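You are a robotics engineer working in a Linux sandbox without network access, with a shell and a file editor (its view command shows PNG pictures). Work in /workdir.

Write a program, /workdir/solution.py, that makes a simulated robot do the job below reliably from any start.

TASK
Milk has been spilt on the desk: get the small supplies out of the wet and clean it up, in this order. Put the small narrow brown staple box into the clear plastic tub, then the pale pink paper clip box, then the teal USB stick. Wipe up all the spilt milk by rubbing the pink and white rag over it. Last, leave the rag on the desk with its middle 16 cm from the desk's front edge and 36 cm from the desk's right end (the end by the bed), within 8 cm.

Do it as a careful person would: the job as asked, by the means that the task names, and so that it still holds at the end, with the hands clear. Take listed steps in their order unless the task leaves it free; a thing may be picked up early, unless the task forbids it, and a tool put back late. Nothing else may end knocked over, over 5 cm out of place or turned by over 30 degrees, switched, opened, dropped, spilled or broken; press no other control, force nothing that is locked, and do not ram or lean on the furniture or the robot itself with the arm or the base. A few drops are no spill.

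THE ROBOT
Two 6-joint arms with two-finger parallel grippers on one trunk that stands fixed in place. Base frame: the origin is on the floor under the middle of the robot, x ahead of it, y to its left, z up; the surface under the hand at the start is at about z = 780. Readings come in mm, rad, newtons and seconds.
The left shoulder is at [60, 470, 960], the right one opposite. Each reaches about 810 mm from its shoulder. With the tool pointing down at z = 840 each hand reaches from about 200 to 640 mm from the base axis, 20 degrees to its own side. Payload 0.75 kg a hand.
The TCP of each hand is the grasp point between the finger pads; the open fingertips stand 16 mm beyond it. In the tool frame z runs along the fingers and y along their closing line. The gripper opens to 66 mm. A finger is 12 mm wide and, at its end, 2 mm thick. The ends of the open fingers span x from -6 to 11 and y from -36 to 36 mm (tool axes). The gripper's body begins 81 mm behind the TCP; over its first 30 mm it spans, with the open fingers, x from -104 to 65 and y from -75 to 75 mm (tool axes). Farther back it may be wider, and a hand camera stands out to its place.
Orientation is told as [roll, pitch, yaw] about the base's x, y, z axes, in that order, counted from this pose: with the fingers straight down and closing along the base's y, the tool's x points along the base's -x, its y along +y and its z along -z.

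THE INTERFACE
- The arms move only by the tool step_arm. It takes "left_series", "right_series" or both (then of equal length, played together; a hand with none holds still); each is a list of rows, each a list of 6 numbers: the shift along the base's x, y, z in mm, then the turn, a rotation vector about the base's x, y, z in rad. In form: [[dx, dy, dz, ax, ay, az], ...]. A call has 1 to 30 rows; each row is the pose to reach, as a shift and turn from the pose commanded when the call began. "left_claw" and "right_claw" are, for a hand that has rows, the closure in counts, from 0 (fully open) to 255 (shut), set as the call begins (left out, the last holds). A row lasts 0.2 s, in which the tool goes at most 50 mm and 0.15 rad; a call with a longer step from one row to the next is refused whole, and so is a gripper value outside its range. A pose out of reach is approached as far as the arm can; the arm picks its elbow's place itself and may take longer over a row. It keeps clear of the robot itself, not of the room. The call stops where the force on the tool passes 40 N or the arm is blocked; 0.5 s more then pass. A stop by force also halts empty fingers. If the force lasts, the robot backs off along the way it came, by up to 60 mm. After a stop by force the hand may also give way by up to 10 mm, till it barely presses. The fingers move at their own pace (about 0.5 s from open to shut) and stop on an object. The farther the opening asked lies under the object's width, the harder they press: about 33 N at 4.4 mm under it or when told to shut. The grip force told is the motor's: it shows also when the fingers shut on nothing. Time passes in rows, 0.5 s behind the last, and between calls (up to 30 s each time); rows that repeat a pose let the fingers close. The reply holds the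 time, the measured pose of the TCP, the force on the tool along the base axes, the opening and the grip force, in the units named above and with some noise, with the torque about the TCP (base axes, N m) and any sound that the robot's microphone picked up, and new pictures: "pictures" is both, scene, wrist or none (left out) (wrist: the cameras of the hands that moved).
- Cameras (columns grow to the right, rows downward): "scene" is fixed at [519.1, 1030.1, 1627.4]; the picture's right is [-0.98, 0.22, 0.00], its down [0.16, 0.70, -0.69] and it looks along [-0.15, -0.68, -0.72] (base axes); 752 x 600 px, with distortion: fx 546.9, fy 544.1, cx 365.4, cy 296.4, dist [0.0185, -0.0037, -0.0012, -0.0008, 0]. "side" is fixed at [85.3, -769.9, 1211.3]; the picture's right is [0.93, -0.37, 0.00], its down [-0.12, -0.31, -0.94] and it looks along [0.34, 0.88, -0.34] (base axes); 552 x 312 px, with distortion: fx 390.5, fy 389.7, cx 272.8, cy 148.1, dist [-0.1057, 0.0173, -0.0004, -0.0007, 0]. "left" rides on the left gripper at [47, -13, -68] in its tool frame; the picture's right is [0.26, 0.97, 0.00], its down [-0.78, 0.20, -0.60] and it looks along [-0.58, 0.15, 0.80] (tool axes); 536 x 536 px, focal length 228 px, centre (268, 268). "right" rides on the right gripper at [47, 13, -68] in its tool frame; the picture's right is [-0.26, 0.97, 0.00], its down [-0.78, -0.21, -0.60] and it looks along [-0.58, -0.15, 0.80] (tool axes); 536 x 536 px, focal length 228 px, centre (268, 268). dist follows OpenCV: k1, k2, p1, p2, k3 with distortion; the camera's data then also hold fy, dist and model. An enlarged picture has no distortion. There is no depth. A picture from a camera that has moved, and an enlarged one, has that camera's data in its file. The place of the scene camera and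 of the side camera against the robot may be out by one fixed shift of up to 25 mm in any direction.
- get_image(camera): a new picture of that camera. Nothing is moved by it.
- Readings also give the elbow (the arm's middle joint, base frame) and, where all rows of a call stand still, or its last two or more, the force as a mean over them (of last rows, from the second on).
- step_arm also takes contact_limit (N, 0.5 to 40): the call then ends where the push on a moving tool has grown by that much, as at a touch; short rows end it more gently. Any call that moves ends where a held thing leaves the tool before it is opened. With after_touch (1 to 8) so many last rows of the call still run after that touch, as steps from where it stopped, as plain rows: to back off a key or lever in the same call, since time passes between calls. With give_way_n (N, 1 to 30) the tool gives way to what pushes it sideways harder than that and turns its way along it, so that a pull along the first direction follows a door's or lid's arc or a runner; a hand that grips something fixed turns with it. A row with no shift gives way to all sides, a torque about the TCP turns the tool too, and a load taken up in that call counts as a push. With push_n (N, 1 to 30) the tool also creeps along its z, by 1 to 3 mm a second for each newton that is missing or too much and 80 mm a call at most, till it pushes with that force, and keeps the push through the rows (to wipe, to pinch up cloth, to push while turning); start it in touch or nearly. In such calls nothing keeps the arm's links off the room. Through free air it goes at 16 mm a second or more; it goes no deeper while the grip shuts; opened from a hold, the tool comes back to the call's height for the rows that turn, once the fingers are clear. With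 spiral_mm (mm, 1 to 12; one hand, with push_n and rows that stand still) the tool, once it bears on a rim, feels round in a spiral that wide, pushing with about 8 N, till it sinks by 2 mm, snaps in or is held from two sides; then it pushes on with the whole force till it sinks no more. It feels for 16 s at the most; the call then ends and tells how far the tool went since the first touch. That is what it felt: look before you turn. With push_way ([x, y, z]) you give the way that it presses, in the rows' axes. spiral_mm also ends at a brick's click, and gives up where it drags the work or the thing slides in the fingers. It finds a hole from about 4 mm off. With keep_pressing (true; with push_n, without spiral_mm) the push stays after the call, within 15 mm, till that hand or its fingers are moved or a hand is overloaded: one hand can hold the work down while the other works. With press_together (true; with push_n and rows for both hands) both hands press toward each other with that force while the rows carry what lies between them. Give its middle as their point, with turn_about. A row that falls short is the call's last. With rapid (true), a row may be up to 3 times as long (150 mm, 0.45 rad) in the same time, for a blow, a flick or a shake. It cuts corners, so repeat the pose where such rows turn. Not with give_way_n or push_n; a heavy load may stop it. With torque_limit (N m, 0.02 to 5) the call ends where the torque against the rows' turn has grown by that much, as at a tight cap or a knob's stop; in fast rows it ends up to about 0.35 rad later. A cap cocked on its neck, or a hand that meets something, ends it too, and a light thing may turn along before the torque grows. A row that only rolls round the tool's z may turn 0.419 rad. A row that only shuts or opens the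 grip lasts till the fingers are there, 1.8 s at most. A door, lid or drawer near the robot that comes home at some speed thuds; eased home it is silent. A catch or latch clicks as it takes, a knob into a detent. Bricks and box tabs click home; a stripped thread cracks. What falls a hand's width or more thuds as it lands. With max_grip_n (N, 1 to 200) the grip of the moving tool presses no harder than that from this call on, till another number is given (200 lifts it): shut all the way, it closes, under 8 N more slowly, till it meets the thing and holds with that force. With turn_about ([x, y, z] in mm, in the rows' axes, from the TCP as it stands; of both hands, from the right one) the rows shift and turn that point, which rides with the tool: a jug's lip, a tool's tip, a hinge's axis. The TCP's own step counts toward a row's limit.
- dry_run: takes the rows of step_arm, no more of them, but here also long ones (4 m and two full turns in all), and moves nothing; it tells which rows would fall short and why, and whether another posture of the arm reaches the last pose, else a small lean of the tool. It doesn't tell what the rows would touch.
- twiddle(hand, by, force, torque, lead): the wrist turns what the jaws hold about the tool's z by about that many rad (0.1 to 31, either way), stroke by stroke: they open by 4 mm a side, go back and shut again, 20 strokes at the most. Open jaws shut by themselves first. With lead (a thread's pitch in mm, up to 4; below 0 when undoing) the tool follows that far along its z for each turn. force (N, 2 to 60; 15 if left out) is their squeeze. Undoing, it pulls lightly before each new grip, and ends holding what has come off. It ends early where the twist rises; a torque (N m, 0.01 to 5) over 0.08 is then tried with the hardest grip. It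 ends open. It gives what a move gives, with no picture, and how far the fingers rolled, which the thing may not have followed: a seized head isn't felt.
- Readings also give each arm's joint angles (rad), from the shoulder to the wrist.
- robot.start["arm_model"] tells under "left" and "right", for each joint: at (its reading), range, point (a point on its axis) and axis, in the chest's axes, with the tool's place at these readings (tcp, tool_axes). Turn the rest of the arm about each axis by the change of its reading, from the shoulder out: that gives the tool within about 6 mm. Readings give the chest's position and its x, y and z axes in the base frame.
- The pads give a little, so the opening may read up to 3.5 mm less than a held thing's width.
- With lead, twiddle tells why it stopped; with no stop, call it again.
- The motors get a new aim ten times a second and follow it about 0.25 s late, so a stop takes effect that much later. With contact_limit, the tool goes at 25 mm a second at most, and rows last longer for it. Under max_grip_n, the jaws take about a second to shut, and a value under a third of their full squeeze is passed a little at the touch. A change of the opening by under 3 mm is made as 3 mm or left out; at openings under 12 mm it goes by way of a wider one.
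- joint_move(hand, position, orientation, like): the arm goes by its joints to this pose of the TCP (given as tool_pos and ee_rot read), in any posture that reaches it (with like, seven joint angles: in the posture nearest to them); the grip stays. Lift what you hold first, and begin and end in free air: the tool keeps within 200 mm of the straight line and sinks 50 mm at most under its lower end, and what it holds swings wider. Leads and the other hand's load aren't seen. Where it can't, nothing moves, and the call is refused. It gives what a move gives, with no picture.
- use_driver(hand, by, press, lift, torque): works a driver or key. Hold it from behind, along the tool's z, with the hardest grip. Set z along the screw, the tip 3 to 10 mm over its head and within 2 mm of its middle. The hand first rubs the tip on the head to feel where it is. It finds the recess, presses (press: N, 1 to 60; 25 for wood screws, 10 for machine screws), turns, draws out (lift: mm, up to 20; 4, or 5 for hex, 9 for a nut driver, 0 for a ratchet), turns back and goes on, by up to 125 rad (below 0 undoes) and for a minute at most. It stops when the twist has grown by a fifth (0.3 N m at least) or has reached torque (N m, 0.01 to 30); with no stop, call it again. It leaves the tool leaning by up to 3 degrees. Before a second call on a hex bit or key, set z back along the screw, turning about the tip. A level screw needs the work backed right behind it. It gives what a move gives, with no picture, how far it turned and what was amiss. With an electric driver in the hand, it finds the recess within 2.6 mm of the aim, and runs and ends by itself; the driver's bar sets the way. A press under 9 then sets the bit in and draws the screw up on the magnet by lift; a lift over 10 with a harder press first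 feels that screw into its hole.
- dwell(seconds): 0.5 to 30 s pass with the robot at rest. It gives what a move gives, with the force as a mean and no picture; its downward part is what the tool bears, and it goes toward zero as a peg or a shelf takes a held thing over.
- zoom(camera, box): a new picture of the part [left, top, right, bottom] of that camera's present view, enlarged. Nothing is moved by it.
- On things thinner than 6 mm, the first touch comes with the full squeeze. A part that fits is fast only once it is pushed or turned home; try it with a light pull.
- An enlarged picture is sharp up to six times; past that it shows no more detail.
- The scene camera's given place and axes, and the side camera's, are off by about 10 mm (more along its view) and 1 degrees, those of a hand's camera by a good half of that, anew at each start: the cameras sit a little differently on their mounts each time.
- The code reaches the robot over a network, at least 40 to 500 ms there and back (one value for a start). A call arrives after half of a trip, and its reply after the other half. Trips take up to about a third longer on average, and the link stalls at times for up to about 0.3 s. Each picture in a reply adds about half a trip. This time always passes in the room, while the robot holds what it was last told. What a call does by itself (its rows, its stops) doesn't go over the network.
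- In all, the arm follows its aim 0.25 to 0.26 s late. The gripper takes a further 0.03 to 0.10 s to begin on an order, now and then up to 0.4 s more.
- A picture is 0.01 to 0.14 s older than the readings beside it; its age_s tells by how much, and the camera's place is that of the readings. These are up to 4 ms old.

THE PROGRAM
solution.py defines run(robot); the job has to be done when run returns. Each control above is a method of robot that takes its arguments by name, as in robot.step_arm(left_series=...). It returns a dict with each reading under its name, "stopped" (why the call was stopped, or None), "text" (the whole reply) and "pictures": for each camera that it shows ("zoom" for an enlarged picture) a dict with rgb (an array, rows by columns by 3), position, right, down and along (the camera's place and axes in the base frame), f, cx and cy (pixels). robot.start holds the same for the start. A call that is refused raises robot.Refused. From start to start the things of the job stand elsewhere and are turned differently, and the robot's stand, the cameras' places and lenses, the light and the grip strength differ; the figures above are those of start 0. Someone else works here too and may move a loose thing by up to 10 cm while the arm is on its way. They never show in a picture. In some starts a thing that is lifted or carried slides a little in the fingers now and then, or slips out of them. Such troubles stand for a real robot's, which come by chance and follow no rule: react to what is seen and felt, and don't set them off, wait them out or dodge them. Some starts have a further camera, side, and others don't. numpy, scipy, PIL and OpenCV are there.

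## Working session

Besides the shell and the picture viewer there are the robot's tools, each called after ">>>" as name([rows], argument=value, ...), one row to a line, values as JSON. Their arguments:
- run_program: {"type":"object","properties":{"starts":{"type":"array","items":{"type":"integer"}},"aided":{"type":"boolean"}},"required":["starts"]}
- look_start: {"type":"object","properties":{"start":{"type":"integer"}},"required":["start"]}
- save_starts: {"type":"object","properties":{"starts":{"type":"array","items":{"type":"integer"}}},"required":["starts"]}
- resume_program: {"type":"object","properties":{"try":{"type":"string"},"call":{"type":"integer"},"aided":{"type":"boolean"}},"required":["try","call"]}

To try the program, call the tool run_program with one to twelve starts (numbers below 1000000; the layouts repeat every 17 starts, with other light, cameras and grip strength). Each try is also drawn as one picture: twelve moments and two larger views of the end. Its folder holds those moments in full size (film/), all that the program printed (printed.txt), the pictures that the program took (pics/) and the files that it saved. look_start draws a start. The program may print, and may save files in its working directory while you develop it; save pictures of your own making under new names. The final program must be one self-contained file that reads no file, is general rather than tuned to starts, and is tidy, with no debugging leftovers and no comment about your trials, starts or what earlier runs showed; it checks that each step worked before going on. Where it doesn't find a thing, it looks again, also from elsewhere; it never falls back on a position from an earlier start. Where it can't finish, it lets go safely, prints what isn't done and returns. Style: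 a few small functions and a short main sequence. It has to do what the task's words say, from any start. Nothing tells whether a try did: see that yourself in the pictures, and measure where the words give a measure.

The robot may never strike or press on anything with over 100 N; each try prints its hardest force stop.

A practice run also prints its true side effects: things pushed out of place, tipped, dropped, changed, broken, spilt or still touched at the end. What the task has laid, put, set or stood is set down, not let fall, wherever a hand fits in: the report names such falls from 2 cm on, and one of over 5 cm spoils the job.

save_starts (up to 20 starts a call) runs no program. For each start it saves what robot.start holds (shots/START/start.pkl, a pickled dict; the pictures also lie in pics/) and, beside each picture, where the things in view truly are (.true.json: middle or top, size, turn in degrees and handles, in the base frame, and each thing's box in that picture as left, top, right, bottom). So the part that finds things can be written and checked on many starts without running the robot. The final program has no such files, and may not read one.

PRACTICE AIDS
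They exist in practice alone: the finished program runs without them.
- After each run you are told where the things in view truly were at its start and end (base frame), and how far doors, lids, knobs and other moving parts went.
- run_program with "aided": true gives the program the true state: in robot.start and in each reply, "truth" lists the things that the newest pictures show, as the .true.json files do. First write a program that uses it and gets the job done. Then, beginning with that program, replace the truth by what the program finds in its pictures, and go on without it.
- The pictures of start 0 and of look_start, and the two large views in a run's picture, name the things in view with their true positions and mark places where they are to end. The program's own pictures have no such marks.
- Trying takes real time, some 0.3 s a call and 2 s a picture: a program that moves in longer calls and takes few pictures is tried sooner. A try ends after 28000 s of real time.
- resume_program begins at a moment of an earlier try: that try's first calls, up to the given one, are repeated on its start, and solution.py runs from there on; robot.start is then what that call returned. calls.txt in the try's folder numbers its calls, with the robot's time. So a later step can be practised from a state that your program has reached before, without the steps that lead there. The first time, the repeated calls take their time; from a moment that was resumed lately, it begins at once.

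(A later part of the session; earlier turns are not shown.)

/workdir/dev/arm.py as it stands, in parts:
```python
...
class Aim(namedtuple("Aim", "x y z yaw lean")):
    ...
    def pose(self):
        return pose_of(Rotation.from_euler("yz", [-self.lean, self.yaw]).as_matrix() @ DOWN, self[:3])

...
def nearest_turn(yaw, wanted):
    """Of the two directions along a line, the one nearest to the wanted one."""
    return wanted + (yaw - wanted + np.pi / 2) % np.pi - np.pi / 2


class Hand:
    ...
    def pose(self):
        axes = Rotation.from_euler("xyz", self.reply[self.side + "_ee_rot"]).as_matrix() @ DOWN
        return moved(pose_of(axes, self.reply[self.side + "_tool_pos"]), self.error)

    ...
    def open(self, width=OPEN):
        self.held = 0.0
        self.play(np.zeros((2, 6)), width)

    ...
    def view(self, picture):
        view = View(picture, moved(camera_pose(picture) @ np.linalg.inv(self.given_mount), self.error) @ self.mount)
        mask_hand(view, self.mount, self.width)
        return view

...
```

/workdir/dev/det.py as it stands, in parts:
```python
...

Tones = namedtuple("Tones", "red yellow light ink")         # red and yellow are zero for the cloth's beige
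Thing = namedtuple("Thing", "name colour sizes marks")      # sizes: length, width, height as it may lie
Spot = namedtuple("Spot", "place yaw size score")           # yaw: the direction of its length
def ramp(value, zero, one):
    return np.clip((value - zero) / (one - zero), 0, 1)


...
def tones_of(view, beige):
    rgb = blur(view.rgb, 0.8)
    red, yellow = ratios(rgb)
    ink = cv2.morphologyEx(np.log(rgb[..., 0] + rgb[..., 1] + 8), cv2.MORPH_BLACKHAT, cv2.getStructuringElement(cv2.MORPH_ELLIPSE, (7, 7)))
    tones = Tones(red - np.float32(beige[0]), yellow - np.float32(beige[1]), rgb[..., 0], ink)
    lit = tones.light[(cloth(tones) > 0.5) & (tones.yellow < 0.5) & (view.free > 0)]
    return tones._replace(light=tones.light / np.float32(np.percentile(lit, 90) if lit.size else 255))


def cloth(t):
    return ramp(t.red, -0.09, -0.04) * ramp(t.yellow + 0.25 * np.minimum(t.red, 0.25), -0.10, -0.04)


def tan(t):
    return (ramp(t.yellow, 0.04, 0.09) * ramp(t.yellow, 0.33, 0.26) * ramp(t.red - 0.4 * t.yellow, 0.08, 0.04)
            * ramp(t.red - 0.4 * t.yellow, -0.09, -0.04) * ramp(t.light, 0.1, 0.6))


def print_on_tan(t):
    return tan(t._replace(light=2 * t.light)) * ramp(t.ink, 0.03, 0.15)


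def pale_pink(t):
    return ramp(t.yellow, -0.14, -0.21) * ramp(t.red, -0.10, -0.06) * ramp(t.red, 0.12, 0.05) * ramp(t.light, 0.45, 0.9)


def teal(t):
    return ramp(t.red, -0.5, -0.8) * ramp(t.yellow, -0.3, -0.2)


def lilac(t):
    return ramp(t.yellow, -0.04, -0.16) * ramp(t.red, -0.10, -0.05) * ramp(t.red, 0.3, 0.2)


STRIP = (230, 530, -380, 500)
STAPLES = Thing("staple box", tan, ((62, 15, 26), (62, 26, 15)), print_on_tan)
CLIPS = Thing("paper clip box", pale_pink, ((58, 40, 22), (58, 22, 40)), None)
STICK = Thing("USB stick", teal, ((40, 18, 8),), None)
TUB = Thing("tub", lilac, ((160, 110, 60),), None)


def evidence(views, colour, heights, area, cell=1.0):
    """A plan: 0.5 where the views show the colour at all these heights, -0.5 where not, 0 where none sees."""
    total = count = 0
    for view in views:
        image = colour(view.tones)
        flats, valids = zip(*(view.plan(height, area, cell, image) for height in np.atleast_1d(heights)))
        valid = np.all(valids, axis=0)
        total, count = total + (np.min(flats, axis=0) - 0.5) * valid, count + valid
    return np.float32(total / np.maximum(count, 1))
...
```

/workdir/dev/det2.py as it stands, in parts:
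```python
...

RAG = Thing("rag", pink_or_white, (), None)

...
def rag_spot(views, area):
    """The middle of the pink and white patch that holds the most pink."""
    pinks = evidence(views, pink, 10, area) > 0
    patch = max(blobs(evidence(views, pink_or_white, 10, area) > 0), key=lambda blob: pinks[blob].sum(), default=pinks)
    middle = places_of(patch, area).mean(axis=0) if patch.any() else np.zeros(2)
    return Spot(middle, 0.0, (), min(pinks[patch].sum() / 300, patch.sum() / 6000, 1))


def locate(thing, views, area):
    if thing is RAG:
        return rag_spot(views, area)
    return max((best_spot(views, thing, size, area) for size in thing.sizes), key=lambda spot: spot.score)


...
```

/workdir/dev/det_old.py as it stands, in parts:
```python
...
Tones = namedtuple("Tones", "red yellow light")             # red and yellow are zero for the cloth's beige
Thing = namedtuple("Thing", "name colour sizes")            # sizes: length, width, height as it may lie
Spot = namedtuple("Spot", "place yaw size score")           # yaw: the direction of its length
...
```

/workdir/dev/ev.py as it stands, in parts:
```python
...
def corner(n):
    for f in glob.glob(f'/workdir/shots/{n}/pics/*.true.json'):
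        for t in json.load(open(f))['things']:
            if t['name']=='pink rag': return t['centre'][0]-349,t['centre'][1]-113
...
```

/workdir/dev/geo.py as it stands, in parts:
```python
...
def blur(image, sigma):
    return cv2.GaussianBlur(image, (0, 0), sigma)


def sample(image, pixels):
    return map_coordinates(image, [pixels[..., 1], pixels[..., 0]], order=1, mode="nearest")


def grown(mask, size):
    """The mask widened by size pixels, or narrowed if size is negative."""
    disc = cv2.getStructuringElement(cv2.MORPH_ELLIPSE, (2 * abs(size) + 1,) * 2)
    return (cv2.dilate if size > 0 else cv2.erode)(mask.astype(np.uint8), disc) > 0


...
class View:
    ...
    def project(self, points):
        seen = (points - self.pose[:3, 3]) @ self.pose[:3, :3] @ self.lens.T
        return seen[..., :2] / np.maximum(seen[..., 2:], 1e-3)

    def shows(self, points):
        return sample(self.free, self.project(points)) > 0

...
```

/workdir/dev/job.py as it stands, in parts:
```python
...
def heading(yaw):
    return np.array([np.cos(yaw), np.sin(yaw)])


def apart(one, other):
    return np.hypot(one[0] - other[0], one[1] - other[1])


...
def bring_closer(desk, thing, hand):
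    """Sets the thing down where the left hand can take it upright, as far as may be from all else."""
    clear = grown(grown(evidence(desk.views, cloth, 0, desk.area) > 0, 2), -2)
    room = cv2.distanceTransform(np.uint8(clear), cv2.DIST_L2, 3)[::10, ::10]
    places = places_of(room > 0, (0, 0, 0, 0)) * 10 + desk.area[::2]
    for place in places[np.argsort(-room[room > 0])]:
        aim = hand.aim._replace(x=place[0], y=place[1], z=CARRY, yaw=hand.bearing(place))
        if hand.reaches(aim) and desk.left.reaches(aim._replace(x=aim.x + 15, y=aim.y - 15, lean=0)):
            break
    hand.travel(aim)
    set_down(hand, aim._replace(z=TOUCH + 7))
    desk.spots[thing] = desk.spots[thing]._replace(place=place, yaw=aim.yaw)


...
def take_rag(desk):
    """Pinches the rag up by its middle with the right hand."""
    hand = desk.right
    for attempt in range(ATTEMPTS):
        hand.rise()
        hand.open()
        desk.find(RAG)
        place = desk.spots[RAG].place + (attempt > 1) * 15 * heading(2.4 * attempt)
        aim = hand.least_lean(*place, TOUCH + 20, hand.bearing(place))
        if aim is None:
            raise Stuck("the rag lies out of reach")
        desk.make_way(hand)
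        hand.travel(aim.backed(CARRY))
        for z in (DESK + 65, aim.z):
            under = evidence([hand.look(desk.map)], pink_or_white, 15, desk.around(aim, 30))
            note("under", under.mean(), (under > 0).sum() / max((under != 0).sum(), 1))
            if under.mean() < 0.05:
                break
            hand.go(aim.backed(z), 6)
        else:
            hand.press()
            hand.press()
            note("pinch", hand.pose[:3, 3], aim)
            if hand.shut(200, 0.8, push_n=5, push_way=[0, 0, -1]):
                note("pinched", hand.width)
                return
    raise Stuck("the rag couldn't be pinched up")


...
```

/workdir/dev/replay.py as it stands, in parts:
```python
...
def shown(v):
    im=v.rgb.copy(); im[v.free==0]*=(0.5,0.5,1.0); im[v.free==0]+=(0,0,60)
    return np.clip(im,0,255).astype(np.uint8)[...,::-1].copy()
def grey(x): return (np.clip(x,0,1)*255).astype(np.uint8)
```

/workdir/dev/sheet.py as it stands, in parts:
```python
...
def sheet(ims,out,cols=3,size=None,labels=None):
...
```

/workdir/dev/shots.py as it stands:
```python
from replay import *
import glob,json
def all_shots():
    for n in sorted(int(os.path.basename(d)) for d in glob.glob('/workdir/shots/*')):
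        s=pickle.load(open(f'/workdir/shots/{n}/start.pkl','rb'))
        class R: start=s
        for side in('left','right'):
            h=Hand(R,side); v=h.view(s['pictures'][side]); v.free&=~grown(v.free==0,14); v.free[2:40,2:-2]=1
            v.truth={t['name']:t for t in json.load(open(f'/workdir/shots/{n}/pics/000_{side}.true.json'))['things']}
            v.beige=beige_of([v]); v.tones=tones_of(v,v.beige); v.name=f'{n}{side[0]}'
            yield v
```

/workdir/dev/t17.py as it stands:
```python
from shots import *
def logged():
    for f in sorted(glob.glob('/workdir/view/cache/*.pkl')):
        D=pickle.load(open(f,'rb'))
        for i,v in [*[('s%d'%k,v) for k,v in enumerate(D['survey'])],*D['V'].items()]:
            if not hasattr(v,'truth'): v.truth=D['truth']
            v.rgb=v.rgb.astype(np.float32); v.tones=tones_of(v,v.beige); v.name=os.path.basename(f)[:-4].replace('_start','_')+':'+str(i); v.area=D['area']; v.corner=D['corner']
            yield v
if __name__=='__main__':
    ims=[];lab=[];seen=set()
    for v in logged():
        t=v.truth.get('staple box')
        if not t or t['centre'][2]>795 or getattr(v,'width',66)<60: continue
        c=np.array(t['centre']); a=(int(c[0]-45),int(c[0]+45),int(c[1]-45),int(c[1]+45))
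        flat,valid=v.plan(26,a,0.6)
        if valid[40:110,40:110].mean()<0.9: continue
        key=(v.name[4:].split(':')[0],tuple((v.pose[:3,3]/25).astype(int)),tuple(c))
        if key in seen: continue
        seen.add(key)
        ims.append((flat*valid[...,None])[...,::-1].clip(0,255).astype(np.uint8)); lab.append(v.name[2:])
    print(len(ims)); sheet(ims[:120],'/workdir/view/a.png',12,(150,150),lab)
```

View /workdir/view/a.png

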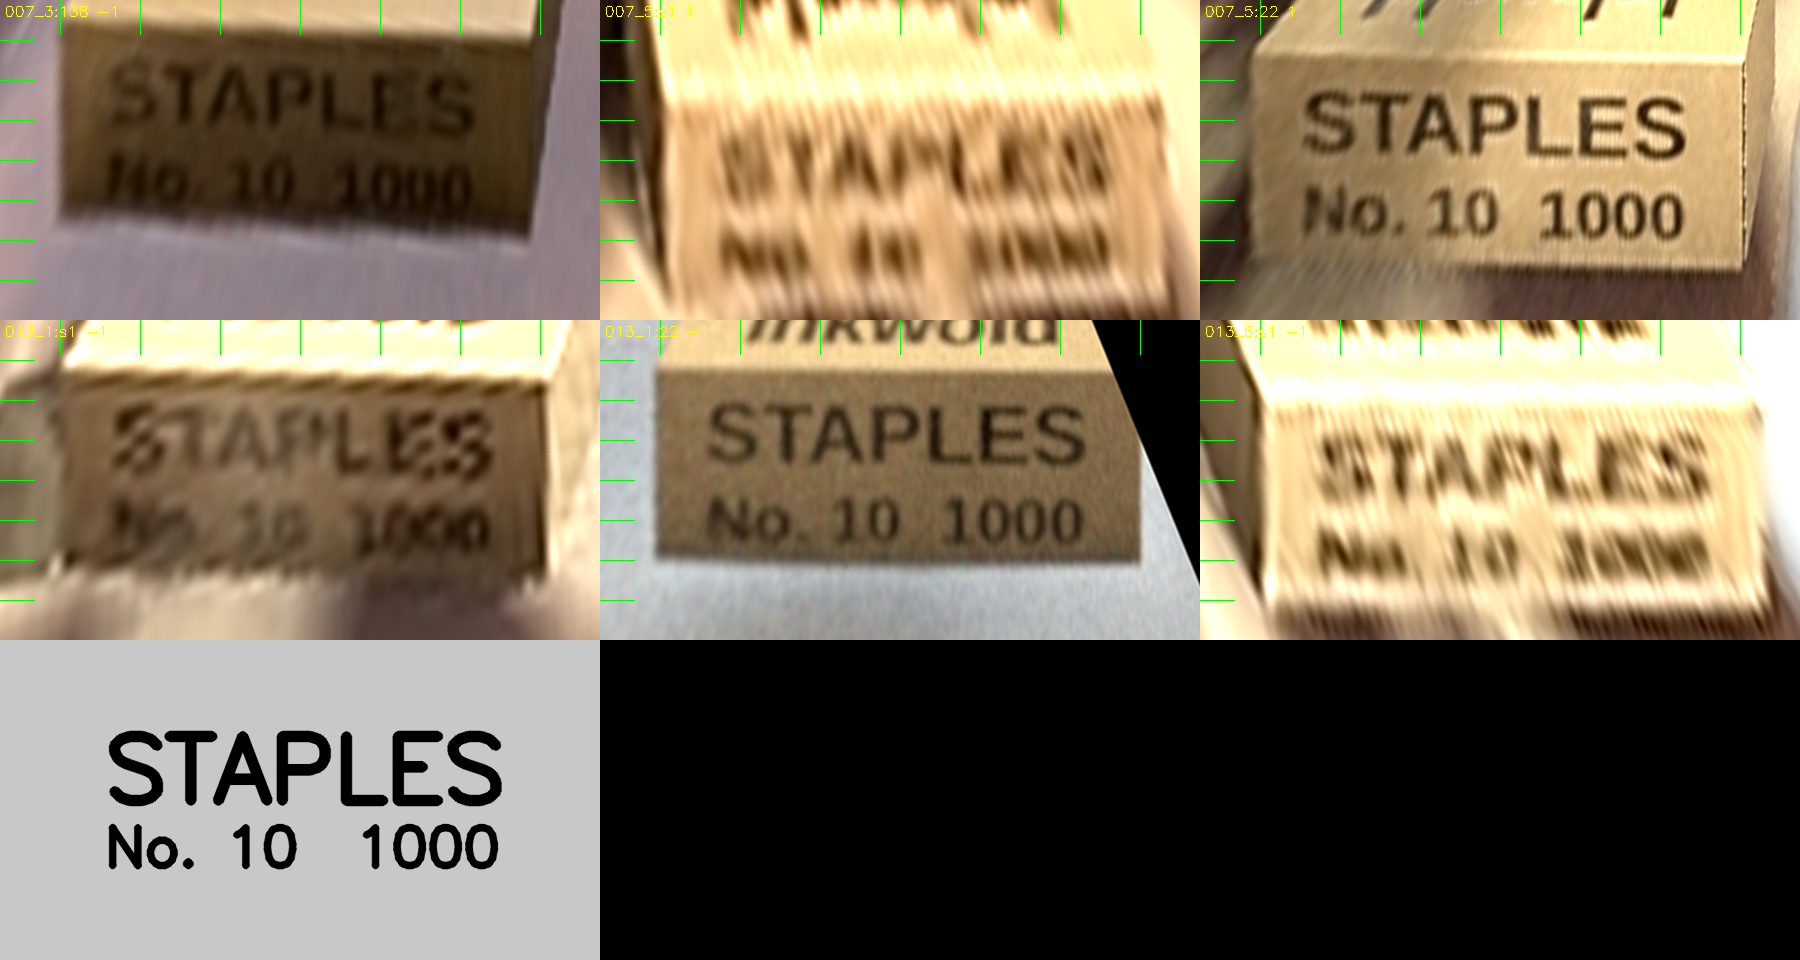

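```bash
cd /workdir/dev; cp det.py det_v2.py; cp det2.py det2_v2.py; python3 - <<'E'
s=open('det.py').read()
head=s[:s.index('def cloth(t):')].replace('''Thing = namedtuple("Thing", "name colour sizes marks")      # sizes: length, width, height as it may lie''','''Thing = namedtuple("Thing", "name colour sizes")            # sizes: length, width, height as it may lie''')
body='''def cloth(t):
    return ramp(t.red, -0.09, -0.04) * ramp(t.yellow + 0.25 * np.minimum(t.red, 0.25), -0.10, -0.04)


def tan(t):
    return ramp(t.yellow, LOW, LOW + 0.13) * ramp(t.yellow, 0.45, 0.3) * ramp(abs(t.red - 0.4 * t.yellow + 0.02), 0.11, 0.06) * ramp(t.light, 0.05, 0.25)


def print_on_tan(t):
    return np.minimum(t.ink, 0.5) * ramp(t.red - 0.4 * t.yellow, 0.10, 0.05) * ramp(t.yellow, LOW - 0.05, LOW + 0.03)


def pale_pink(t):
    return ramp(t.yellow, -0.14, -0.21) * ramp(t.red, -0.10, -0.06) * ramp(t.red, 0.12, 0.05) * ramp(t.light, 0.45, 0.9)


def teal(t):
    return ramp(t.red, -0.5, -0.8) * ramp(t.yellow, -0.3, -0.2)


def lilac(t):
    return ramp(t.yellow, -0.04, -0.16) * ramp(t.red, -0.10, -0.05) * ramp(t.red, 0.3, 0.2)


LOW = -0.05
STRIP = (230, 530, -380, 500)
STAPLES = Thing("staple box", tan, ((62, 15, 26), (62, 26, 15)))
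CLIPS = Thing("paper clip box", pale_pink, ((58, 40, 22), (58, 22, 40)))
STICK = Thing("USB stick", teal, ((40, 18, 8),))
TUB = Thing("tub", lilac, ((160, 110, 60),))
PRINT = {15: (("Inkwold", 3.05, 31),),  # on the staple box, by the face's width: text, scale and baseline
         26: (("STAPLES", 2.95, -8), ("No. 10 1000", 1.95, 72))}


def evidence(views, colour, height, area, cell=1.0, unseen=0.5):
    """A plan of how much the views show the colour at this height."""
    flats, valids = zip(*(view.plan(height, area, cell, np.float32(colour(view.tones))) for view in views))
    count = np.sum(valids, axis=0)
    return np.float32(np.where(count > 0, np.sum(flats, axis=0, where=valids) / np.maximum(count, 1), unseen))


def patch_axes(size, yaw, shift, cell):
    """The cells of a small plan, measured along and across a rectangle in its middle."""
    half = int((np.hypot(*size[:2]) / 2 + 12) / cell)
    x, y = np.mgrid[-half:half + 1, -half:half + 1] * cell - np.reshape(shift, (2, 1, 1))
    return x * np.cos(yaw) + y * np.sin(yaw), y * np.cos(yaw) - x * np.sin(yaw)


def outline_score(views, thing, size, area, cell):
    """Rates a rectangle by how it stands out from the band around it, in the thing's colour."""
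    plan, margin = evidence(views, thing.colour, size[2], area, cell), 10 if thing is TUB else 5

    def score(weigh, along, across):
        out = np.maximum(abs(along) - size[0] / 2, abs(across) - size[1] / 2)
        inside = ramp(out, cell, -cell) * ramp(out + 3 * margin, -cell, cell)
        band = ramp(out, -cell, cell) * ramp(out - margin, cell, -cell)
        return weigh(plan, inside / inside.sum() - band / band.sum())

    return score


def print_score(views, thing, size, area, cell):
    """Rates a rectangle by how well it shows the staple box's print on the box's colour."""
    plan = evidence(views, thing.colour, size[2], area, cell)
    ink = blur(evidence(views, print_on_tan, size[2], area, cell, 0), 0.6)
    label = np.zeros((300, 600), np.float32)
    for text, scale, baseline in PRINT[size[1]]:
        width = cv2.getTextSize(text, cv2.FONT_HERSHEY_SIMPLEX, scale, 1)[0][0]
        cv2.putText(label, text, (300 - width // 2, 150 + baseline), cv2.FONT_HERSHEY_SIMPLEX, scale, 1, 9)
    label = blur(label, 9)

    def score(weigh, along, across):
        face = ramp(np.maximum(abs(along) - size[0] / 2 + 4, abs(across) - size[1] / 2 + 1.5), 0.5, -0.5)
        face /= face.sum()
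        letters = sample(label, np.dstack([300 + 8 * along, 150 - 8 * across]))
        letters -= np.sum(face * letters)
        spread = np.sqrt((weigh(ink ** 2, face) - weigh(ink, face) ** 2 + 0.001) * np.sum(face * letters ** 2))
        return ramp(weigh(ink, face * letters) / spread, 0.35, 1) * ramp(weigh(plan, face), 0.2, 0.8)

    return score


def best_spot(views, thing, size, area):
    """The place and turn, within the area, at which the thing's top of this size fits best."""
    rating, cell, turns = (print_score, 1.0, 360) if thing is STAPLES else (outline_score, 1.5, 180)
    score = rating(views, thing, size, area, cell)

    def everywhere(image, weights):
        return cv2.filter2D(image, -1, np.float32(weights), borderType=cv2.BORDER_REPLICATE)

    def here(image, weights):
        return np.sum(cv2.getRectSubPix(image, weights.shape, (col, row)) * weights)

    _, (col, row), yaw = max((*cv2.minMaxLoc(score(everywhere, *patch_axes(size, yaw, (0, 0), cell)))[1::2], yaw)
                             for yaw in np.radians(range(0, turns, 9)))
    fit = minimize(lambda q: -score(here, *patch_axes(size, yaw + q[2] / 30, q[:2], cell)), np.zeros(3), method="Nelder-Mead",
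                   options={"initial_simplex": np.vstack([np.zeros(3), np.eye(3)]), "xatol": 0.1})
    return Spot(np.array([row, col]) * cell + area[::2] + fit.x[:2], yaw + fit.x[2] / 30, size, -fit.fun)
'''
open('det.py','w').write(head+body)
s=open('det2.py').read()
s=s.replace('area) > 0\n','area) > 0.5\n').replace('area) > 0)','area) > 0.5)').replace('(), None)','())')
open('det2.py','w').write(s)
s=open('job.py').read()
s=s.replace('desk.area) > 0, 2)','desk.area) > 0.5, 2)').replace('under.mean() < 0.05','under.mean() < 0.55').replace('(under > 0).sum() / max((under != 0).sum(), 1)','(under > 0.5).sum() / max((under != 0.5).sum(), 1)')
open('job.py','w').write(s)
E
grep -n "evidence" det2.py job.py
cat > ev2.py <<'E'
"""true and false scores and position errors on the logged views"""
from t17 import *
import multiprocessing as mp,det
cv2.setNumThreads(1)
NM={'staple box':STAPLES,'paper clip box':CLIPS,'usb stick':STICK,'clear tub':TUB}
def job(v):
    out={}
    for name in sys.argv[2:]:
        th=NM[name]; t=v.truth.get(name); ts=None; free=v.free.copy()
        if hasattr(v,'area'): area=v.area
        else:
            from ev import corner
            c=corner(v.name[:-1]) or (220,-380); area=(int(c[0]-10),0,int(c[1]),560); v.corner=c
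        area=(int(area[0]),int(area[0]+380),int(max(area[2],v.pose[1,3]-300)),int(min(area[3],v.pose[1,3]+300)))
        if t:
            c=np.array(t['centre']); L,W,H=th.sizes[0]; yaw=np.radians(t['yaw'])+(np.pi/2 if th in(CLIPS,TUB) else 0)
            if th is STICK: c[1]+=6*(c[0]<340); yaw=np.pi/2
            if 'box' in t:
                l,tp,r,b=t['box']; full=l>3 and tp>3 and r<533 and v.free[tp:b+12,l:r].mean()>0.99; v.free[max(tp-3,0):b+3,max(l-3,0):r+3]=0
            else:
                P=np.array([c+np.r_[a*L/2*heading(yaw)+b*W/2*heading(yaw+np.pi/2),h*H/2] for a in(-1,1) for b in(-1,1) for h in(1,-1)])
                full=v.shows(P[::2]).all() and apart(c,v.pose[:3,3])<1.2*(v.pose[2,3]-c[2]) and c[2]<815 and getattr(v,'width',66)>60
                v.free&=~grown(cv2.fillPoly(np.zeros_like(free),[cv2.convexHull(np.int32(np.clip(v.project(P),-2000,2000)))],1),8)
        f=locate(th,[v],area); v.free=free
        if t and full:
            s=locate(th,[v],(int(c[0]-90),int(c[0]+90),int(c[1]-90),int(c[1]+90))); ts=(s.score,s.place-c[:2] if 'box' not in t else np.zeros(2),np.degrees(nearest_turn(s.yaw,yaw)-yaw) if 'box' not in t else 0,s.size!=th.sizes[0],th is not TUB and c[2]-780-H/2>2)
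        out[name]=(ts,f.score,(f.place-v.corner).astype(int).tolist())
    return v.name,out
def some():
    if 'l' in sys.argv[1]:
        for v in logged():
            if not v.name.startswith('008') or v.name[-2]=='s': yield v
    if 's' in sys.argv[1]: yield from all_shots()
if __name__=='__main__':
    with mp.Pool(2) as p: R=list(p.imap(job,some()))
    for k in sys.argv[2:]:
        for tub in(False,True):
            T=sorted(((o[k][0],n) for n,o in R if o[k][0] and o[k][0][4]==tub),key=lambda x:x[0][0])
            if not T: continue
            print(k,'in tub' if tub else '',len(T),'true',np.percentile([t[0] for t,n in T],[5,25,50]).round(2),' '.join('%s=%.2f'%(n,t[0]) for t,n in T[:7]))
            print('  off',' '.join('%s=%s/%.0f'%(n,t[1].round(),t[2]) for t,n in sorted(T,key=lambda x:-np.hypot(*x[0][1])-abs(x[0][2]))[:5]),'| other size',[n for t,n in T if t[3]])
        Fa=sorted(((o[k][1],n,o[k][2]) for n,o in R),reverse=True)
        print('  false',np.percentile([t[0] for t in Fa],[50,90,99]).round(2),' '.join('%s=%.2f%s'%(n,s,p) for s,n,p in Fa[:6]))
E
time python3 ev2.py l 'staple box' 'paper clip box'
```

```text
det2.py:30:    pinks = evidence(views, pink, 10, area) > 0.5
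det2.py:31:    patch = max(blobs(evidence(views, pink_or_white, 10, area) > 0.5), key=lambda blob: pinks[blob].sum(), default=pinks)
det2.py:48:    clothed = evidence(views, cloth, 0, area) > 0.5
det2.py:49:    found = [places_of(grown(blob, 3), area) for blob in blobs(evidence(views, milky, 0, area) > 0.5)
det2.py:59:    top = evidence(views, cloth, 0, AREA)
job.py:164:    clear = grown(grown(evidence(desk.views, cloth, 0, desk.area) > 0.5, 2), -2)
job.py:229:            under = evidence([hand.look(desk.map)], pink_or_white, 15, desk.around(aim, 30))
staple box  59 true [0.7  0.77 0.8 ] 013_6:21=0.51 013_14:21=0.62 013_1:33=0.69 013_1:35=0.70 013_10:43=0.70 013_1:31=0.73 013_10:45=0.74
  off 013_6:21=[-16.  -4.]/-1 007_5:27=[-0. -5.]/-0 007_5:s1=[-0. -5.]/1 007_5:31=[-0. -5.]/-0 007_5:34=[-1. -5.]/-0 | other size []
staple box in tub 19 true [0.73 0.8  0.83] 007_3:47=0.65 013_10:133=0.74 013_6:78=0.78 013_6:104=0.79 013_1:134=0.79 013_6:132=0.80 013_10:70=0.82
  off 007_3:47=[4. 5.]/-0 013_6:78=[4. 2.]/-0 013_6:132=[4. 2.]/-0 013_1:134=[4. 2.]/-0 013_6:104=[4. 2.]/0 | other size []
  false [0.13 0.3  0.46] 007_5:80=0.48[140, 353] 013_1:s2=0.48[243, 803] 007_3:s3=0.46[199, 821] 013_14:s5=0.42[231, 11] 007_3:s1=0.41[239, 788] 013_1:s1=0.40[240, 788]
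paper clip box  56 true [0.57 0.69 0.78] 013_10:70=0.41 013_10:45=0.53 013_10:81=0.57 013_10:73=0.57 013_14:75=0.61 013_10:78=0.62 008_14:s0=0.64
  off 013_10:70=[-8. 12.]/1 013_10:45=[-6.  7.]/0 007_5:s0=[ 0. -4.]/-1 007_5:80=[-2. -4.]/1 007_5:s4=[-1. -4.]/-0 | other size []
paper clip box in tub 12 true [0.45 0.48 0.5 ] 007_5:136=0.45 007_5:108=0.45 013_1:105=0.47 013_6:104=0.48 013_10:100=0.48 013_6:132=0.49 013_1:134=0.51
  off 013_6:104=[4. 3.]/-1 013_6:132=[4. 3.]/-0 013_1:134=[3. 1.]/-2 013_1:105=[4. 2.]/-0 007_5:108=[ 0. -4.]/1 | other size []
  false [0.26 0.33 0.47] 007_3:35=0.48[175, 591] 007_3:109=0.48[170, 628] 013_14:57=0.47[23, 637] 007_3:138=0.46[20, 660] 007_5:s2=0.42[225, 519] 013_6:121=0.41[262, 687]
real	4m54.342s
user	9m37.107s
sys	0m1.626s
```

```bash
cd /workdir/dev; python3 - <<'E'
s=open('det.py').read()
s=s.replace('''10 if thing is TUB else 5

''','''10 if thing is TUB else 5
    if thing is not TUB:                # a solid box shows its colour down to the desk
        plan = (plan + np.minimum(plan, evidence(views, thing.colour, 0, area, cell))) / 2

''').replace('spread, 0.35, 1)','spread, 0.5, 1)')
open('det.py','w').write(s)
E
cat > t23.py <<'E'
from t17 import *
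ims=[];lb=[]
for v in logged():
    if v.name in '013_10:70 013_10:45 007_5:s2 007_3:35 013_14:57 013_1:105 013_6:104 007_5:108'.split():
        ims+=[shown(v),grey(pale_pink(v.tones))]; lb+=[v.name,'']
sheet(ims,'/workdir/view/a.png',4,(400,400),lb)
E
python3 t23.py; time python3 ev2.py l 'paper clip box' 'usb stick' 'clear tub'
```

```text
paper clip box  56 true [0.56 0.69 0.77] 013_10:70=0.26 013_10:45=0.47 013_10:81=0.53 013_10:73=0.56 013_14:75=0.59 007_5:86=0.62 013_10:78=0.62
  off 013_10:70=[-8. 11.]/-0 007_5:80=[-2. -5.]/1 007_5:86=[-1. -5.]/-0 007_5:s0=[-0. -5.]/-0 007_5:83=[-0. -5.]/-0 | other size []
paper clip box in tub 12 true [0.45 0.47 0.5 ] 007_5:136=0.45 007_5:108=0.45 013_1:105=0.47 013_10:100=0.48 013_6:104=0.48 013_6:132=0.49 013_1:134=0.50
  off 013_6:104=[4. 3.]/-1 013_6:132=[4. 3.]/-0 013_1:134=[3. 1.]/-2 013_1:105=[4. 2.]/-0 007_3:121=[4. 1.]/-0 | other size []
  false [0.24 0.32 0.42] 007_3:35=0.47[175, 593] 013_14:57=0.44[52, 622] 007_3:109=0.42[166, 662] 013_14:113=0.41[165, 668] 007_5:s2=0.41[225, 519] 013_6:121=0.39[262, 687]
usb stick  55 true [0.68 0.78 0.81] 007_5:86=0.50 013_1:28=0.61 007_5:83=0.62 013_1:81=0.70 013_14:70=0.70 013_14:94=0.74 013_14:67=0.75
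  off 013_1:81=[2. 5.]/-3 013_1:110=[1. 4.]/-2 007_3:59=[2. 3.]/-2 007_5:110=[-1. -4.]/-0 007_3:91=[3. 3.]/-0 | other size []
usb stick in tub 6 true [0.65 0.74 0.78] 013_14:123=0.63 007_5:136=0.73 013_10:133=0.76 007_3:149=0.79 013_1:134=0.79 013_6:132=0.81
  off 013_10:133=[-5. -3.]/-90 013_1:134=[-1.  3.]/84 013_6:132=[-1.  3.]/-84 007_5:136=[ 2. -3.]/-11 007_3:149=[4. 7.]/3 | other size []
  false [0.24 0.27 0.3 ] 013_6:78=0.36[382, 688] 007_3:149=0.30[123, 610] 007_5:136=0.30[110, 567] 013_14:123=0.30[44, 614] 013_10:45=0.29[49, 356] 008_14:s0=0.29[61, 402]
clear tub  7 true [0.7  0.73 0.82] 007_3:s0=0.70 007_5:s0=0.72 007_3:s3=0.74 013_1:s3=0.82 013_6:s2=0.82 013_10:s0=0.88 008_10:s0=0.88
  off 007_3:s0=[ 4. -6.]/2 007_3:s3=[4. 4.]/-2 013_6:s2=[5. 3.]/-0 007_5:s0=[ 2. -6.]/-0 013_1:s3=[3. 2.]/-1 | other size []
  false [0.21 0.3  0.46] 008_10:s0=0.53[442, 600] 007_3:91=0.51[294, 127] 013_10:100=0.45[408, 612] 013_10:70=0.43[444, 612] 007_3:59=0.43[305, 155] 007_5:83=0.42[82, 48]
real	0m40.221s
user	1m17.899s
sys	0m1.133s
```

View /workdir/view/a.png

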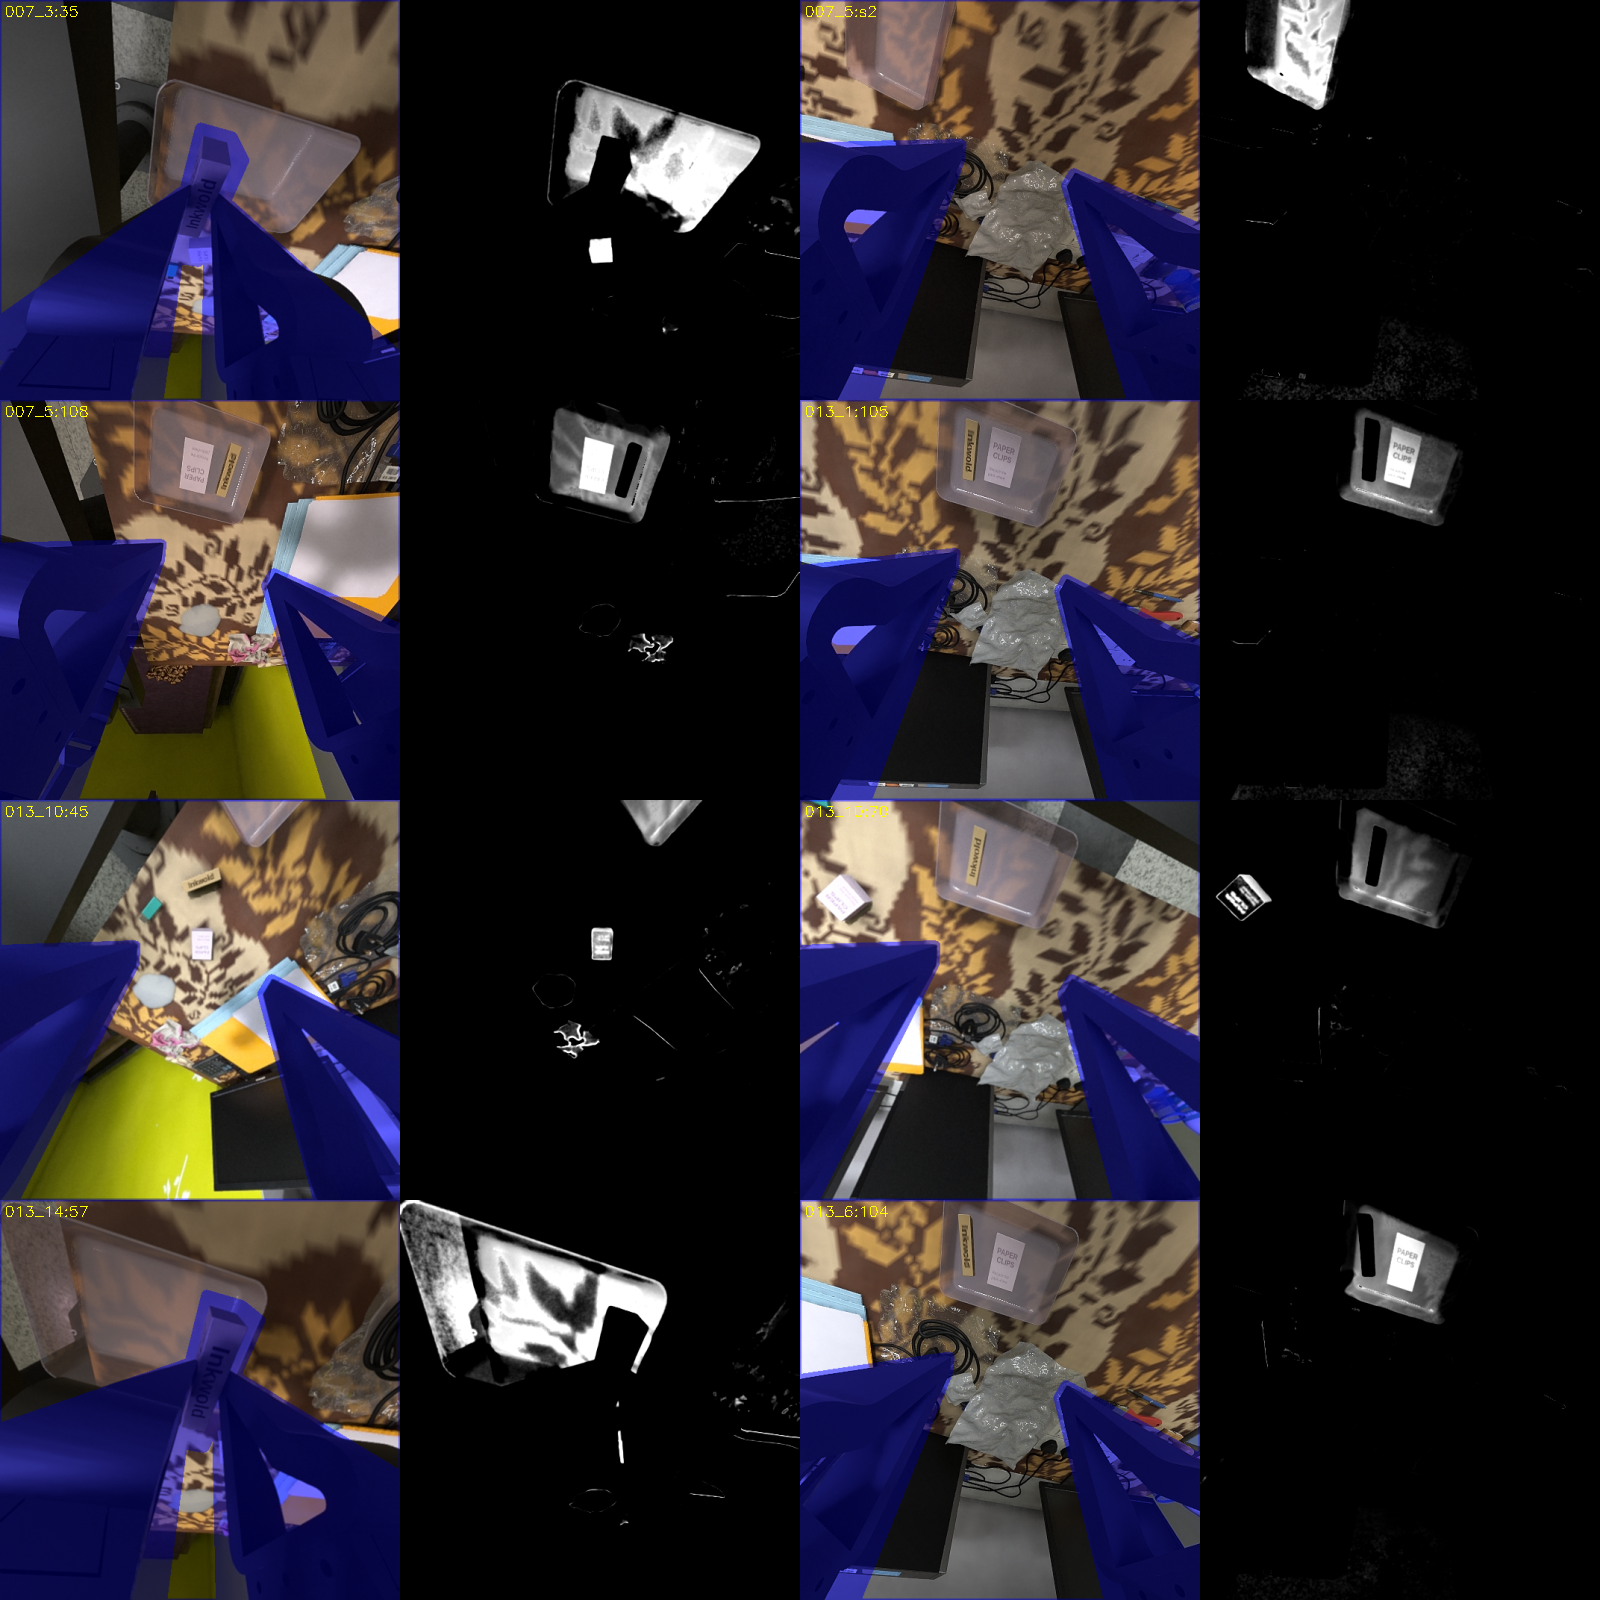

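```bash
cd /workdir/dev; cat > t24.py <<'E'
from t17 import *
rows=[]
for v in logged():
    t=v.truth.get('paper clip box')
    if not t or v.name.startswith('008'): continue
    c=np.array(t['centre']); 
    if c[2]>800 or getattr(v,'width',66)<60: continue
    g=np.mgrid[-10:11:2,-10:11:2].reshape(2,-1).T; P=np.c_[g+c[:2],np.full(len(g),c[2]+11)]
    if not v.shows(P).all() or apart(c,v.pose[:3,3])>1.5*(v.pose[2,3]-c[2]): continue
    px=v.project(P); L=sample(v.tones.light,px); m=L>=np.median(L)
    rows.append((v.name,c[2]>793,*[np.median(sample(x,px)[m]) for x in(*v.tones[:3],*v.rgb.transpose(2,0,1))],*v.beige))
for key in (2,3,4):
    R=sorted(rows,key=lambda r:r[key]); print('by',key)
    for r in R[:4]+R[-3:]: print('  ',r[0],r[1],np.round(r[2:5],2),np.int32(r[5:8]),np.round(r[8:],2))
print(np.median([r[2:5] for r in rows],0))
E
python3 t24.py
```

```text
by 2
   013_10:s0 False [-0.1  -0.22  1.11] [255 254 255] [0.11 0.22]
   013_10:70 False [-0.1  -0.22  1.1 ] [254 252 255] [0.11 0.22]
   013_10:81 False [-0.08 -0.24  1.07] [254 248 254] [0.11 0.22]
   013_10:73 False [-0.07 -0.27  1.1 ] [249 241 254] [0.11 0.22]
   013_1:134 True [-0.03 -0.24  0.9 ] [158 146 156] [0.11 0.18]
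   013_1:105 True [-0.03 -0.24  0.89] [158 146 157] [0.11 0.18]
   013_14:75 False [-0.02 -0.27  0.87] [187 165 170] [0.15 0.24]
by 3
   013_10:133 True [-0.05 -0.29  0.87] [186 175 189] [0.11 0.22]
   013_10:100 True [-0.05 -0.29  0.86] [184 174 188] [0.11 0.22]
   013_10:78 False [-0.07 -0.28  1.1 ] [235 228 244] [0.11 0.22]
   007_5:59 False [-0.05 -0.28  1.17] [230 202 206] [0.18 0.26]
   013_10:81 False [-0.08 -0.24  1.07] [254 248 254] [0.11 0.22]
   013_10:70 False [-0.1  -0.22  1.1 ] [254 252 255] [0.11 0.22]
   013_10:s0 False [-0.1  -0.22  1.11] [255 254 255] [0.11 0.22]
by 4
   007_5:86 False [-0.03 -0.26  0.79] [154 133 132] [0.18 0.26]
   013_10:100 True [-0.05 -0.29  0.86] [184 174 188] [0.11 0.22]
   013_14:75 False [-0.02 -0.27  0.87] [187 165 170] [0.15 0.24]
   013_10:133 True [-0.05 -0.29  0.87] [186 175 189] [0.11 0.22]
   013_14:s2 False [-0.03 -0.27  1.21] [227 203 207] [0.15 0.24]
   013_1:79 False [-0.04 -0.25  1.23] [208 194 210] [0.11 0.18]
   013_10:s7 False [-0.05 -0.25  1.23] [250 226 238] [0.15 0.2 ]
[-0.04222282 -0.257776    1.1065816 ]
```

```bash
cd /workdir/dev; python3 - <<'E'
s=open('det.py').read()
s=s.replace('"red yellow light ink")         #','"red yellow light ink glare")   #').replace('rgb[..., 0], ink)','rgb[..., 0], ink, ramp(rgb[..., ::2].min(axis=2), 235, 250))')
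s=s.replace('''    return ramp(t.yellow, -0.14, -0.21) * ramp(t.red, -0.10, -0.06) * ramp(t.red, 0.12, 0.05) * ramp(t.light, 0.45, 0.9)''',
'''    hue = ramp(t.yellow, -0.14, -0.21) * ramp(t.red, -0.10, -0.06) * ramp(t.red, 0.12, 0.05)
    return np.maximum(hue, t.glare) * ramp(t.light, 0.45, 0.9)''')
s=s.replace('''        out = np.maximum(abs(along) - size[0] / 2, abs(across) - size[1] / 2)
''','''        beyond = np.array([along, -along, across, -across]) - np.repeat(size[:2], 2)[:, None, None] / 2
        out = beyond.max(axis=0)
''').replace('''        return weigh(plan, inside / inside.sum() - band / band.sum())
''','''        sides = [weigh(plan, side / side.sum()) for side in band * ramp(beyond, -cell, cell)]
        return weigh(plan, inside / inside.sum()) - (np.mean(sides, axis=0) + np.max(sides, axis=0)) / 2
''')
open('det.py','w').write(s)
E
time python3 ev2.py l 'paper clip box' 'usb stick' 'clear tub'; time python3 ev2.py s 'paper clip box' 'usb stick' 'clear tub' | grep -v off
```

```text
paper clip box  56 true [0.61 0.68 0.8 ] 013_10:70=0.60 008_14:s5=0.61 013_14:s5=0.61 013_14:75=0.61 013_1:28=0.61 013_10:78=0.64 013_10:45=0.64
  off 007_5:s0=[-2. -4.]/3 007_3:s4=[1. 2.]/-5 007_5:80=[-1. -4.]/1 007_3:23=[1. 1.]/-3 013_14:67=[-3.  1.]/2 | other size []
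paper clip box in tub 12 true [0.43 0.47 0.5 ] 007_5:136=0.43 007_5:108=0.43 013_1:105=0.47 013_6:104=0.48 013_10:100=0.48 013_6:132=0.50 013_1:134=0.51
  off 013_1:134=[4. 1.]/-2 013_6:104=[4. 3.]/-1 013_1:105=[5. 2.]/0 013_6:132=[4. 2.]/-0 007_5:108=[ 0. -5.]/0 | other size []
  false [0.17 0.24 0.35] 013_14:57=0.36[53, 623] 007_5:97=0.35[233, 593] 013_14:113=0.35[165, 662] 007_5:125=0.33[235, 595] 007_3:109=0.32[154, 660] 007_3:138=0.31[148, 668]
usb stick  55 true [0.7  0.79 0.83] 007_5:86=0.52 013_1:28=0.62 007_5:83=0.63 013_14:70=0.72 013_1:81=0.73 013_14:94=0.76 013_14:67=0.76
  off 013_1:81=[2. 5.]/-2 013_1:110=[1. 4.]/-2 007_3:76=[2. 3.]/-2 007_3:59=[2. 3.]/-2 007_5:s0=[-0. -4.]/-1 | other size []
usb stick in tub 6 true [0.66 0.74 0.78] 013_14:123=0.63 007_5:136=0.73 013_10:133=0.77 007_3:149=0.80 013_1:134=0.80 013_6:132=0.82
  off 013_10:133=[-5. -3.]/-90 013_1:134=[-1.  3.]/84 013_6:132=[-1.  3.]/-84 007_5:136=[ 2. -3.]/-11 007_3:149=[4. 7.]/3 | other size []
  false [0.17 0.21 0.26] 013_6:78=0.35[383, 687] 013_10:s6=0.26[383, 182] 013_10:133=0.26[49, 674] 013_1:134=0.25[130, 789] 007_3:23=0.25[50, 382] 013_6:132=0.24[193, 785]
clear tub  7 true [0.71 0.74 0.8 ] 007_3:s0=0.71 007_5:s0=0.73 007_3:s3=0.74 013_1:s3=0.80 013_6:s2=0.83 013_10:s0=0.89 008_10:s0=0.89
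  off 007_3:s0=[ 4. -5.]/2 013_6:s2=[5. 3.]/-0 007_3:s3=[4. 3.]/-1 013_1:s3=[4. 2.]/-2 007_5:s0=[ 2. -6.]/-0 | other size []
  false [0.14 0.21 0.26] 007_3:91=0.45[295, 139] 008_14:s4=0.27[306, 135] 013_10:s7=0.26[178, 415] 013_14:s4=0.26[306, 134] 007_5:s4=0.25[287, 126] 013_1:s4=0.24[289, 156]
paper clip box  101 true [0.59 0.69 0.8 ] 112l=0.28 114l=0.53 131r=0.56 165r=0.59 114r=0.59 156r=0.59 122r=0.61
  false [0.16 0.22 0.24] 153l=0.27[81, 497] 0l=0.24[77, 498] 170l=0.24[79, 498] 122l=0.24[103, 471] 136l=0.24[81, 500] 130l=0.23[54, 481]
usb stick  158 true [0.76 0.79 0.82] 113r=0.73 117r=0.74 140r=0.75 15r=0.75 134r=0.75 114r=0.75 11r=0.75
  false [0.2  0.22 0.22] 137l=0.22[48, 360] 15l=0.22[70, 387] 176l=0.22[36, 406] 7r=0.22[49, 380] 123l=0.22[63, 344] 6r=0.22[50, 406]
clear tub  4 true [0.37 0.4  0.46] 104l=0.36 138l=0.41 168l=0.50 10l=0.66
  false [0.16 0.22 0.27] 157l=0.31[402, 594] 150r=0.29[305, 139] 175r=0.27[285, 170] 164r=0.26[310, 122] 15r=0.26[379, 123] 133r=0.26[307, 149]/workdir/dev/det.py:97: RuntimeWarning: invalid value encountered in divide
  sides = [weigh(plan, side / side.sum()) for side in band * ramp(beyond, -cell, cell)]
/workdir/dev/det.py:97: RuntimeWarning: invalid value encountered in divide
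  sides = [weigh(plan, side / side.sum()) for side in band * ramp(beyond, -cell, cell)]

real	2m51.919s
user	5m35.215s
sys	0m1.062s
/workdir/dev/det.py:97: RuntimeWarning: invalid value encountered in divide
  sides = [weigh(plan, side / side.sum()) for side in band * ramp(beyond, -cell, cell)]

real	3m1.903s
user	5m58.492s
sys	0m1.044s
```

```bash
cd /workdir/dev; sed -i 's/method="Nelder-Mead",$/method="Nelder-Mead", bounds=[(-5, 5)] * 3,/' det.py; cat > t25.py <<'E'
from t17 import *
for v in logged():
    t=v.truth.get('clear tub')
    if not t or v.name.startswith('008') or getattr(v,'width',0)<60 or apart(t['centre'],v.pose[:3,3])>90 or v.pose[2,3]<1050: continue
    c=np.int32(t['centre']); A=lambda h:(c[0]-h,c[0]+h,c[1]-h,c[1]+h)
    floor=np.percentile(v.plan(area=A(45),image=v.tones.light)[0],40); L=v.tones.light; o=[]
    for f in (L,L*0.52/floor,0.45*(L/floor)**2,0.5*(L/floor)**2):
        v.tones=v.tones._replace(light=np.float32(f)); o.append('%.2f'%locate(CLIPS,[v],A(70)).score)
    print(v.name,'floor %.2f'%floor,'in' if 'paper clip box' in v.truth and apart(v.truth['paper clip box']['centre'],c)<60 else 'OUT',*o,'tub %.2f'%locate(TUB,[v],A(100)).score,'st %.2f'%locate(STAPLES,[v],A(70)).score)
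E
python3 t25.py
```

```text
007_3:45 floor 0.62 OUT 0.15 0.08 0.10 0.12 tub 0.59 st 0.81
007_3:121 floor 0.59 in 0.59 0.52 0.82 0.76 tub 0.60 st 0.83
007_3:149 floor 0.58 in 0.58 0.53 0.80 0.73 tub 0.64 st 0.84
007_5:80 floor 0.69 OUT 0.18 0.09 0.09 0.13 tub 0.52 st 0.86
007_5:108 floor 0.68 in 0.43 0.48 0.81 0.75 tub 0.56 st 0.80
007_5:136 floor 0.67 in 0.43 0.49 0.80 0.73 tub 0.49 st 0.88
013_1:79 floor 0.63 OUT 0.20 0.12 0.18 0.20 tub 0.58 st 0.80
013_1:105 floor 0.62 in 0.47 0.41 0.67 0.70 tub 0.57 st 0.78
013_1:134 floor 0.60 in 0.51 0.45 0.72 0.72 tub 0.58 st 0.73
013_10:43 floor 0.62 OUT 0.19 0.14 0.26 0.29 tub 0.69 st 0.00
013_10:70 floor 0.59 OUT 0.27 0.20 0.23 0.31 tub 0.70 st 0.77
013_10:100 floor 0.60 in 0.48 0.42 0.75 0.77 tub 0.70 st 0.78
013_10:133 floor 0.57 in 0.52 0.46 0.78 0.74 tub 0.76 st 0.66
013_14:67 floor 0.65 OUT 0.19 0.10 0.11 0.15 tub 0.70 st 0.80
013_14:94 floor 0.63 in 0.56 0.49 0.82 0.77 tub 0.69 st 0.78
013_14:123 floor 0.61 in 0.58 0.51 0.82 0.75 tub 0.68 st 0.77
013_6:78 floor 0.67 OUT 0.26 0.12 0.17 0.20 tub 0.62 st 0.72
013_6:104 floor 0.66 in 0.48 0.46 0.80 0.78 tub 0.60 st 0.72
013_6:132 floor 0.64 in 0.50 0.50 0.83 0.76 tub 0.59 st 0.75
```

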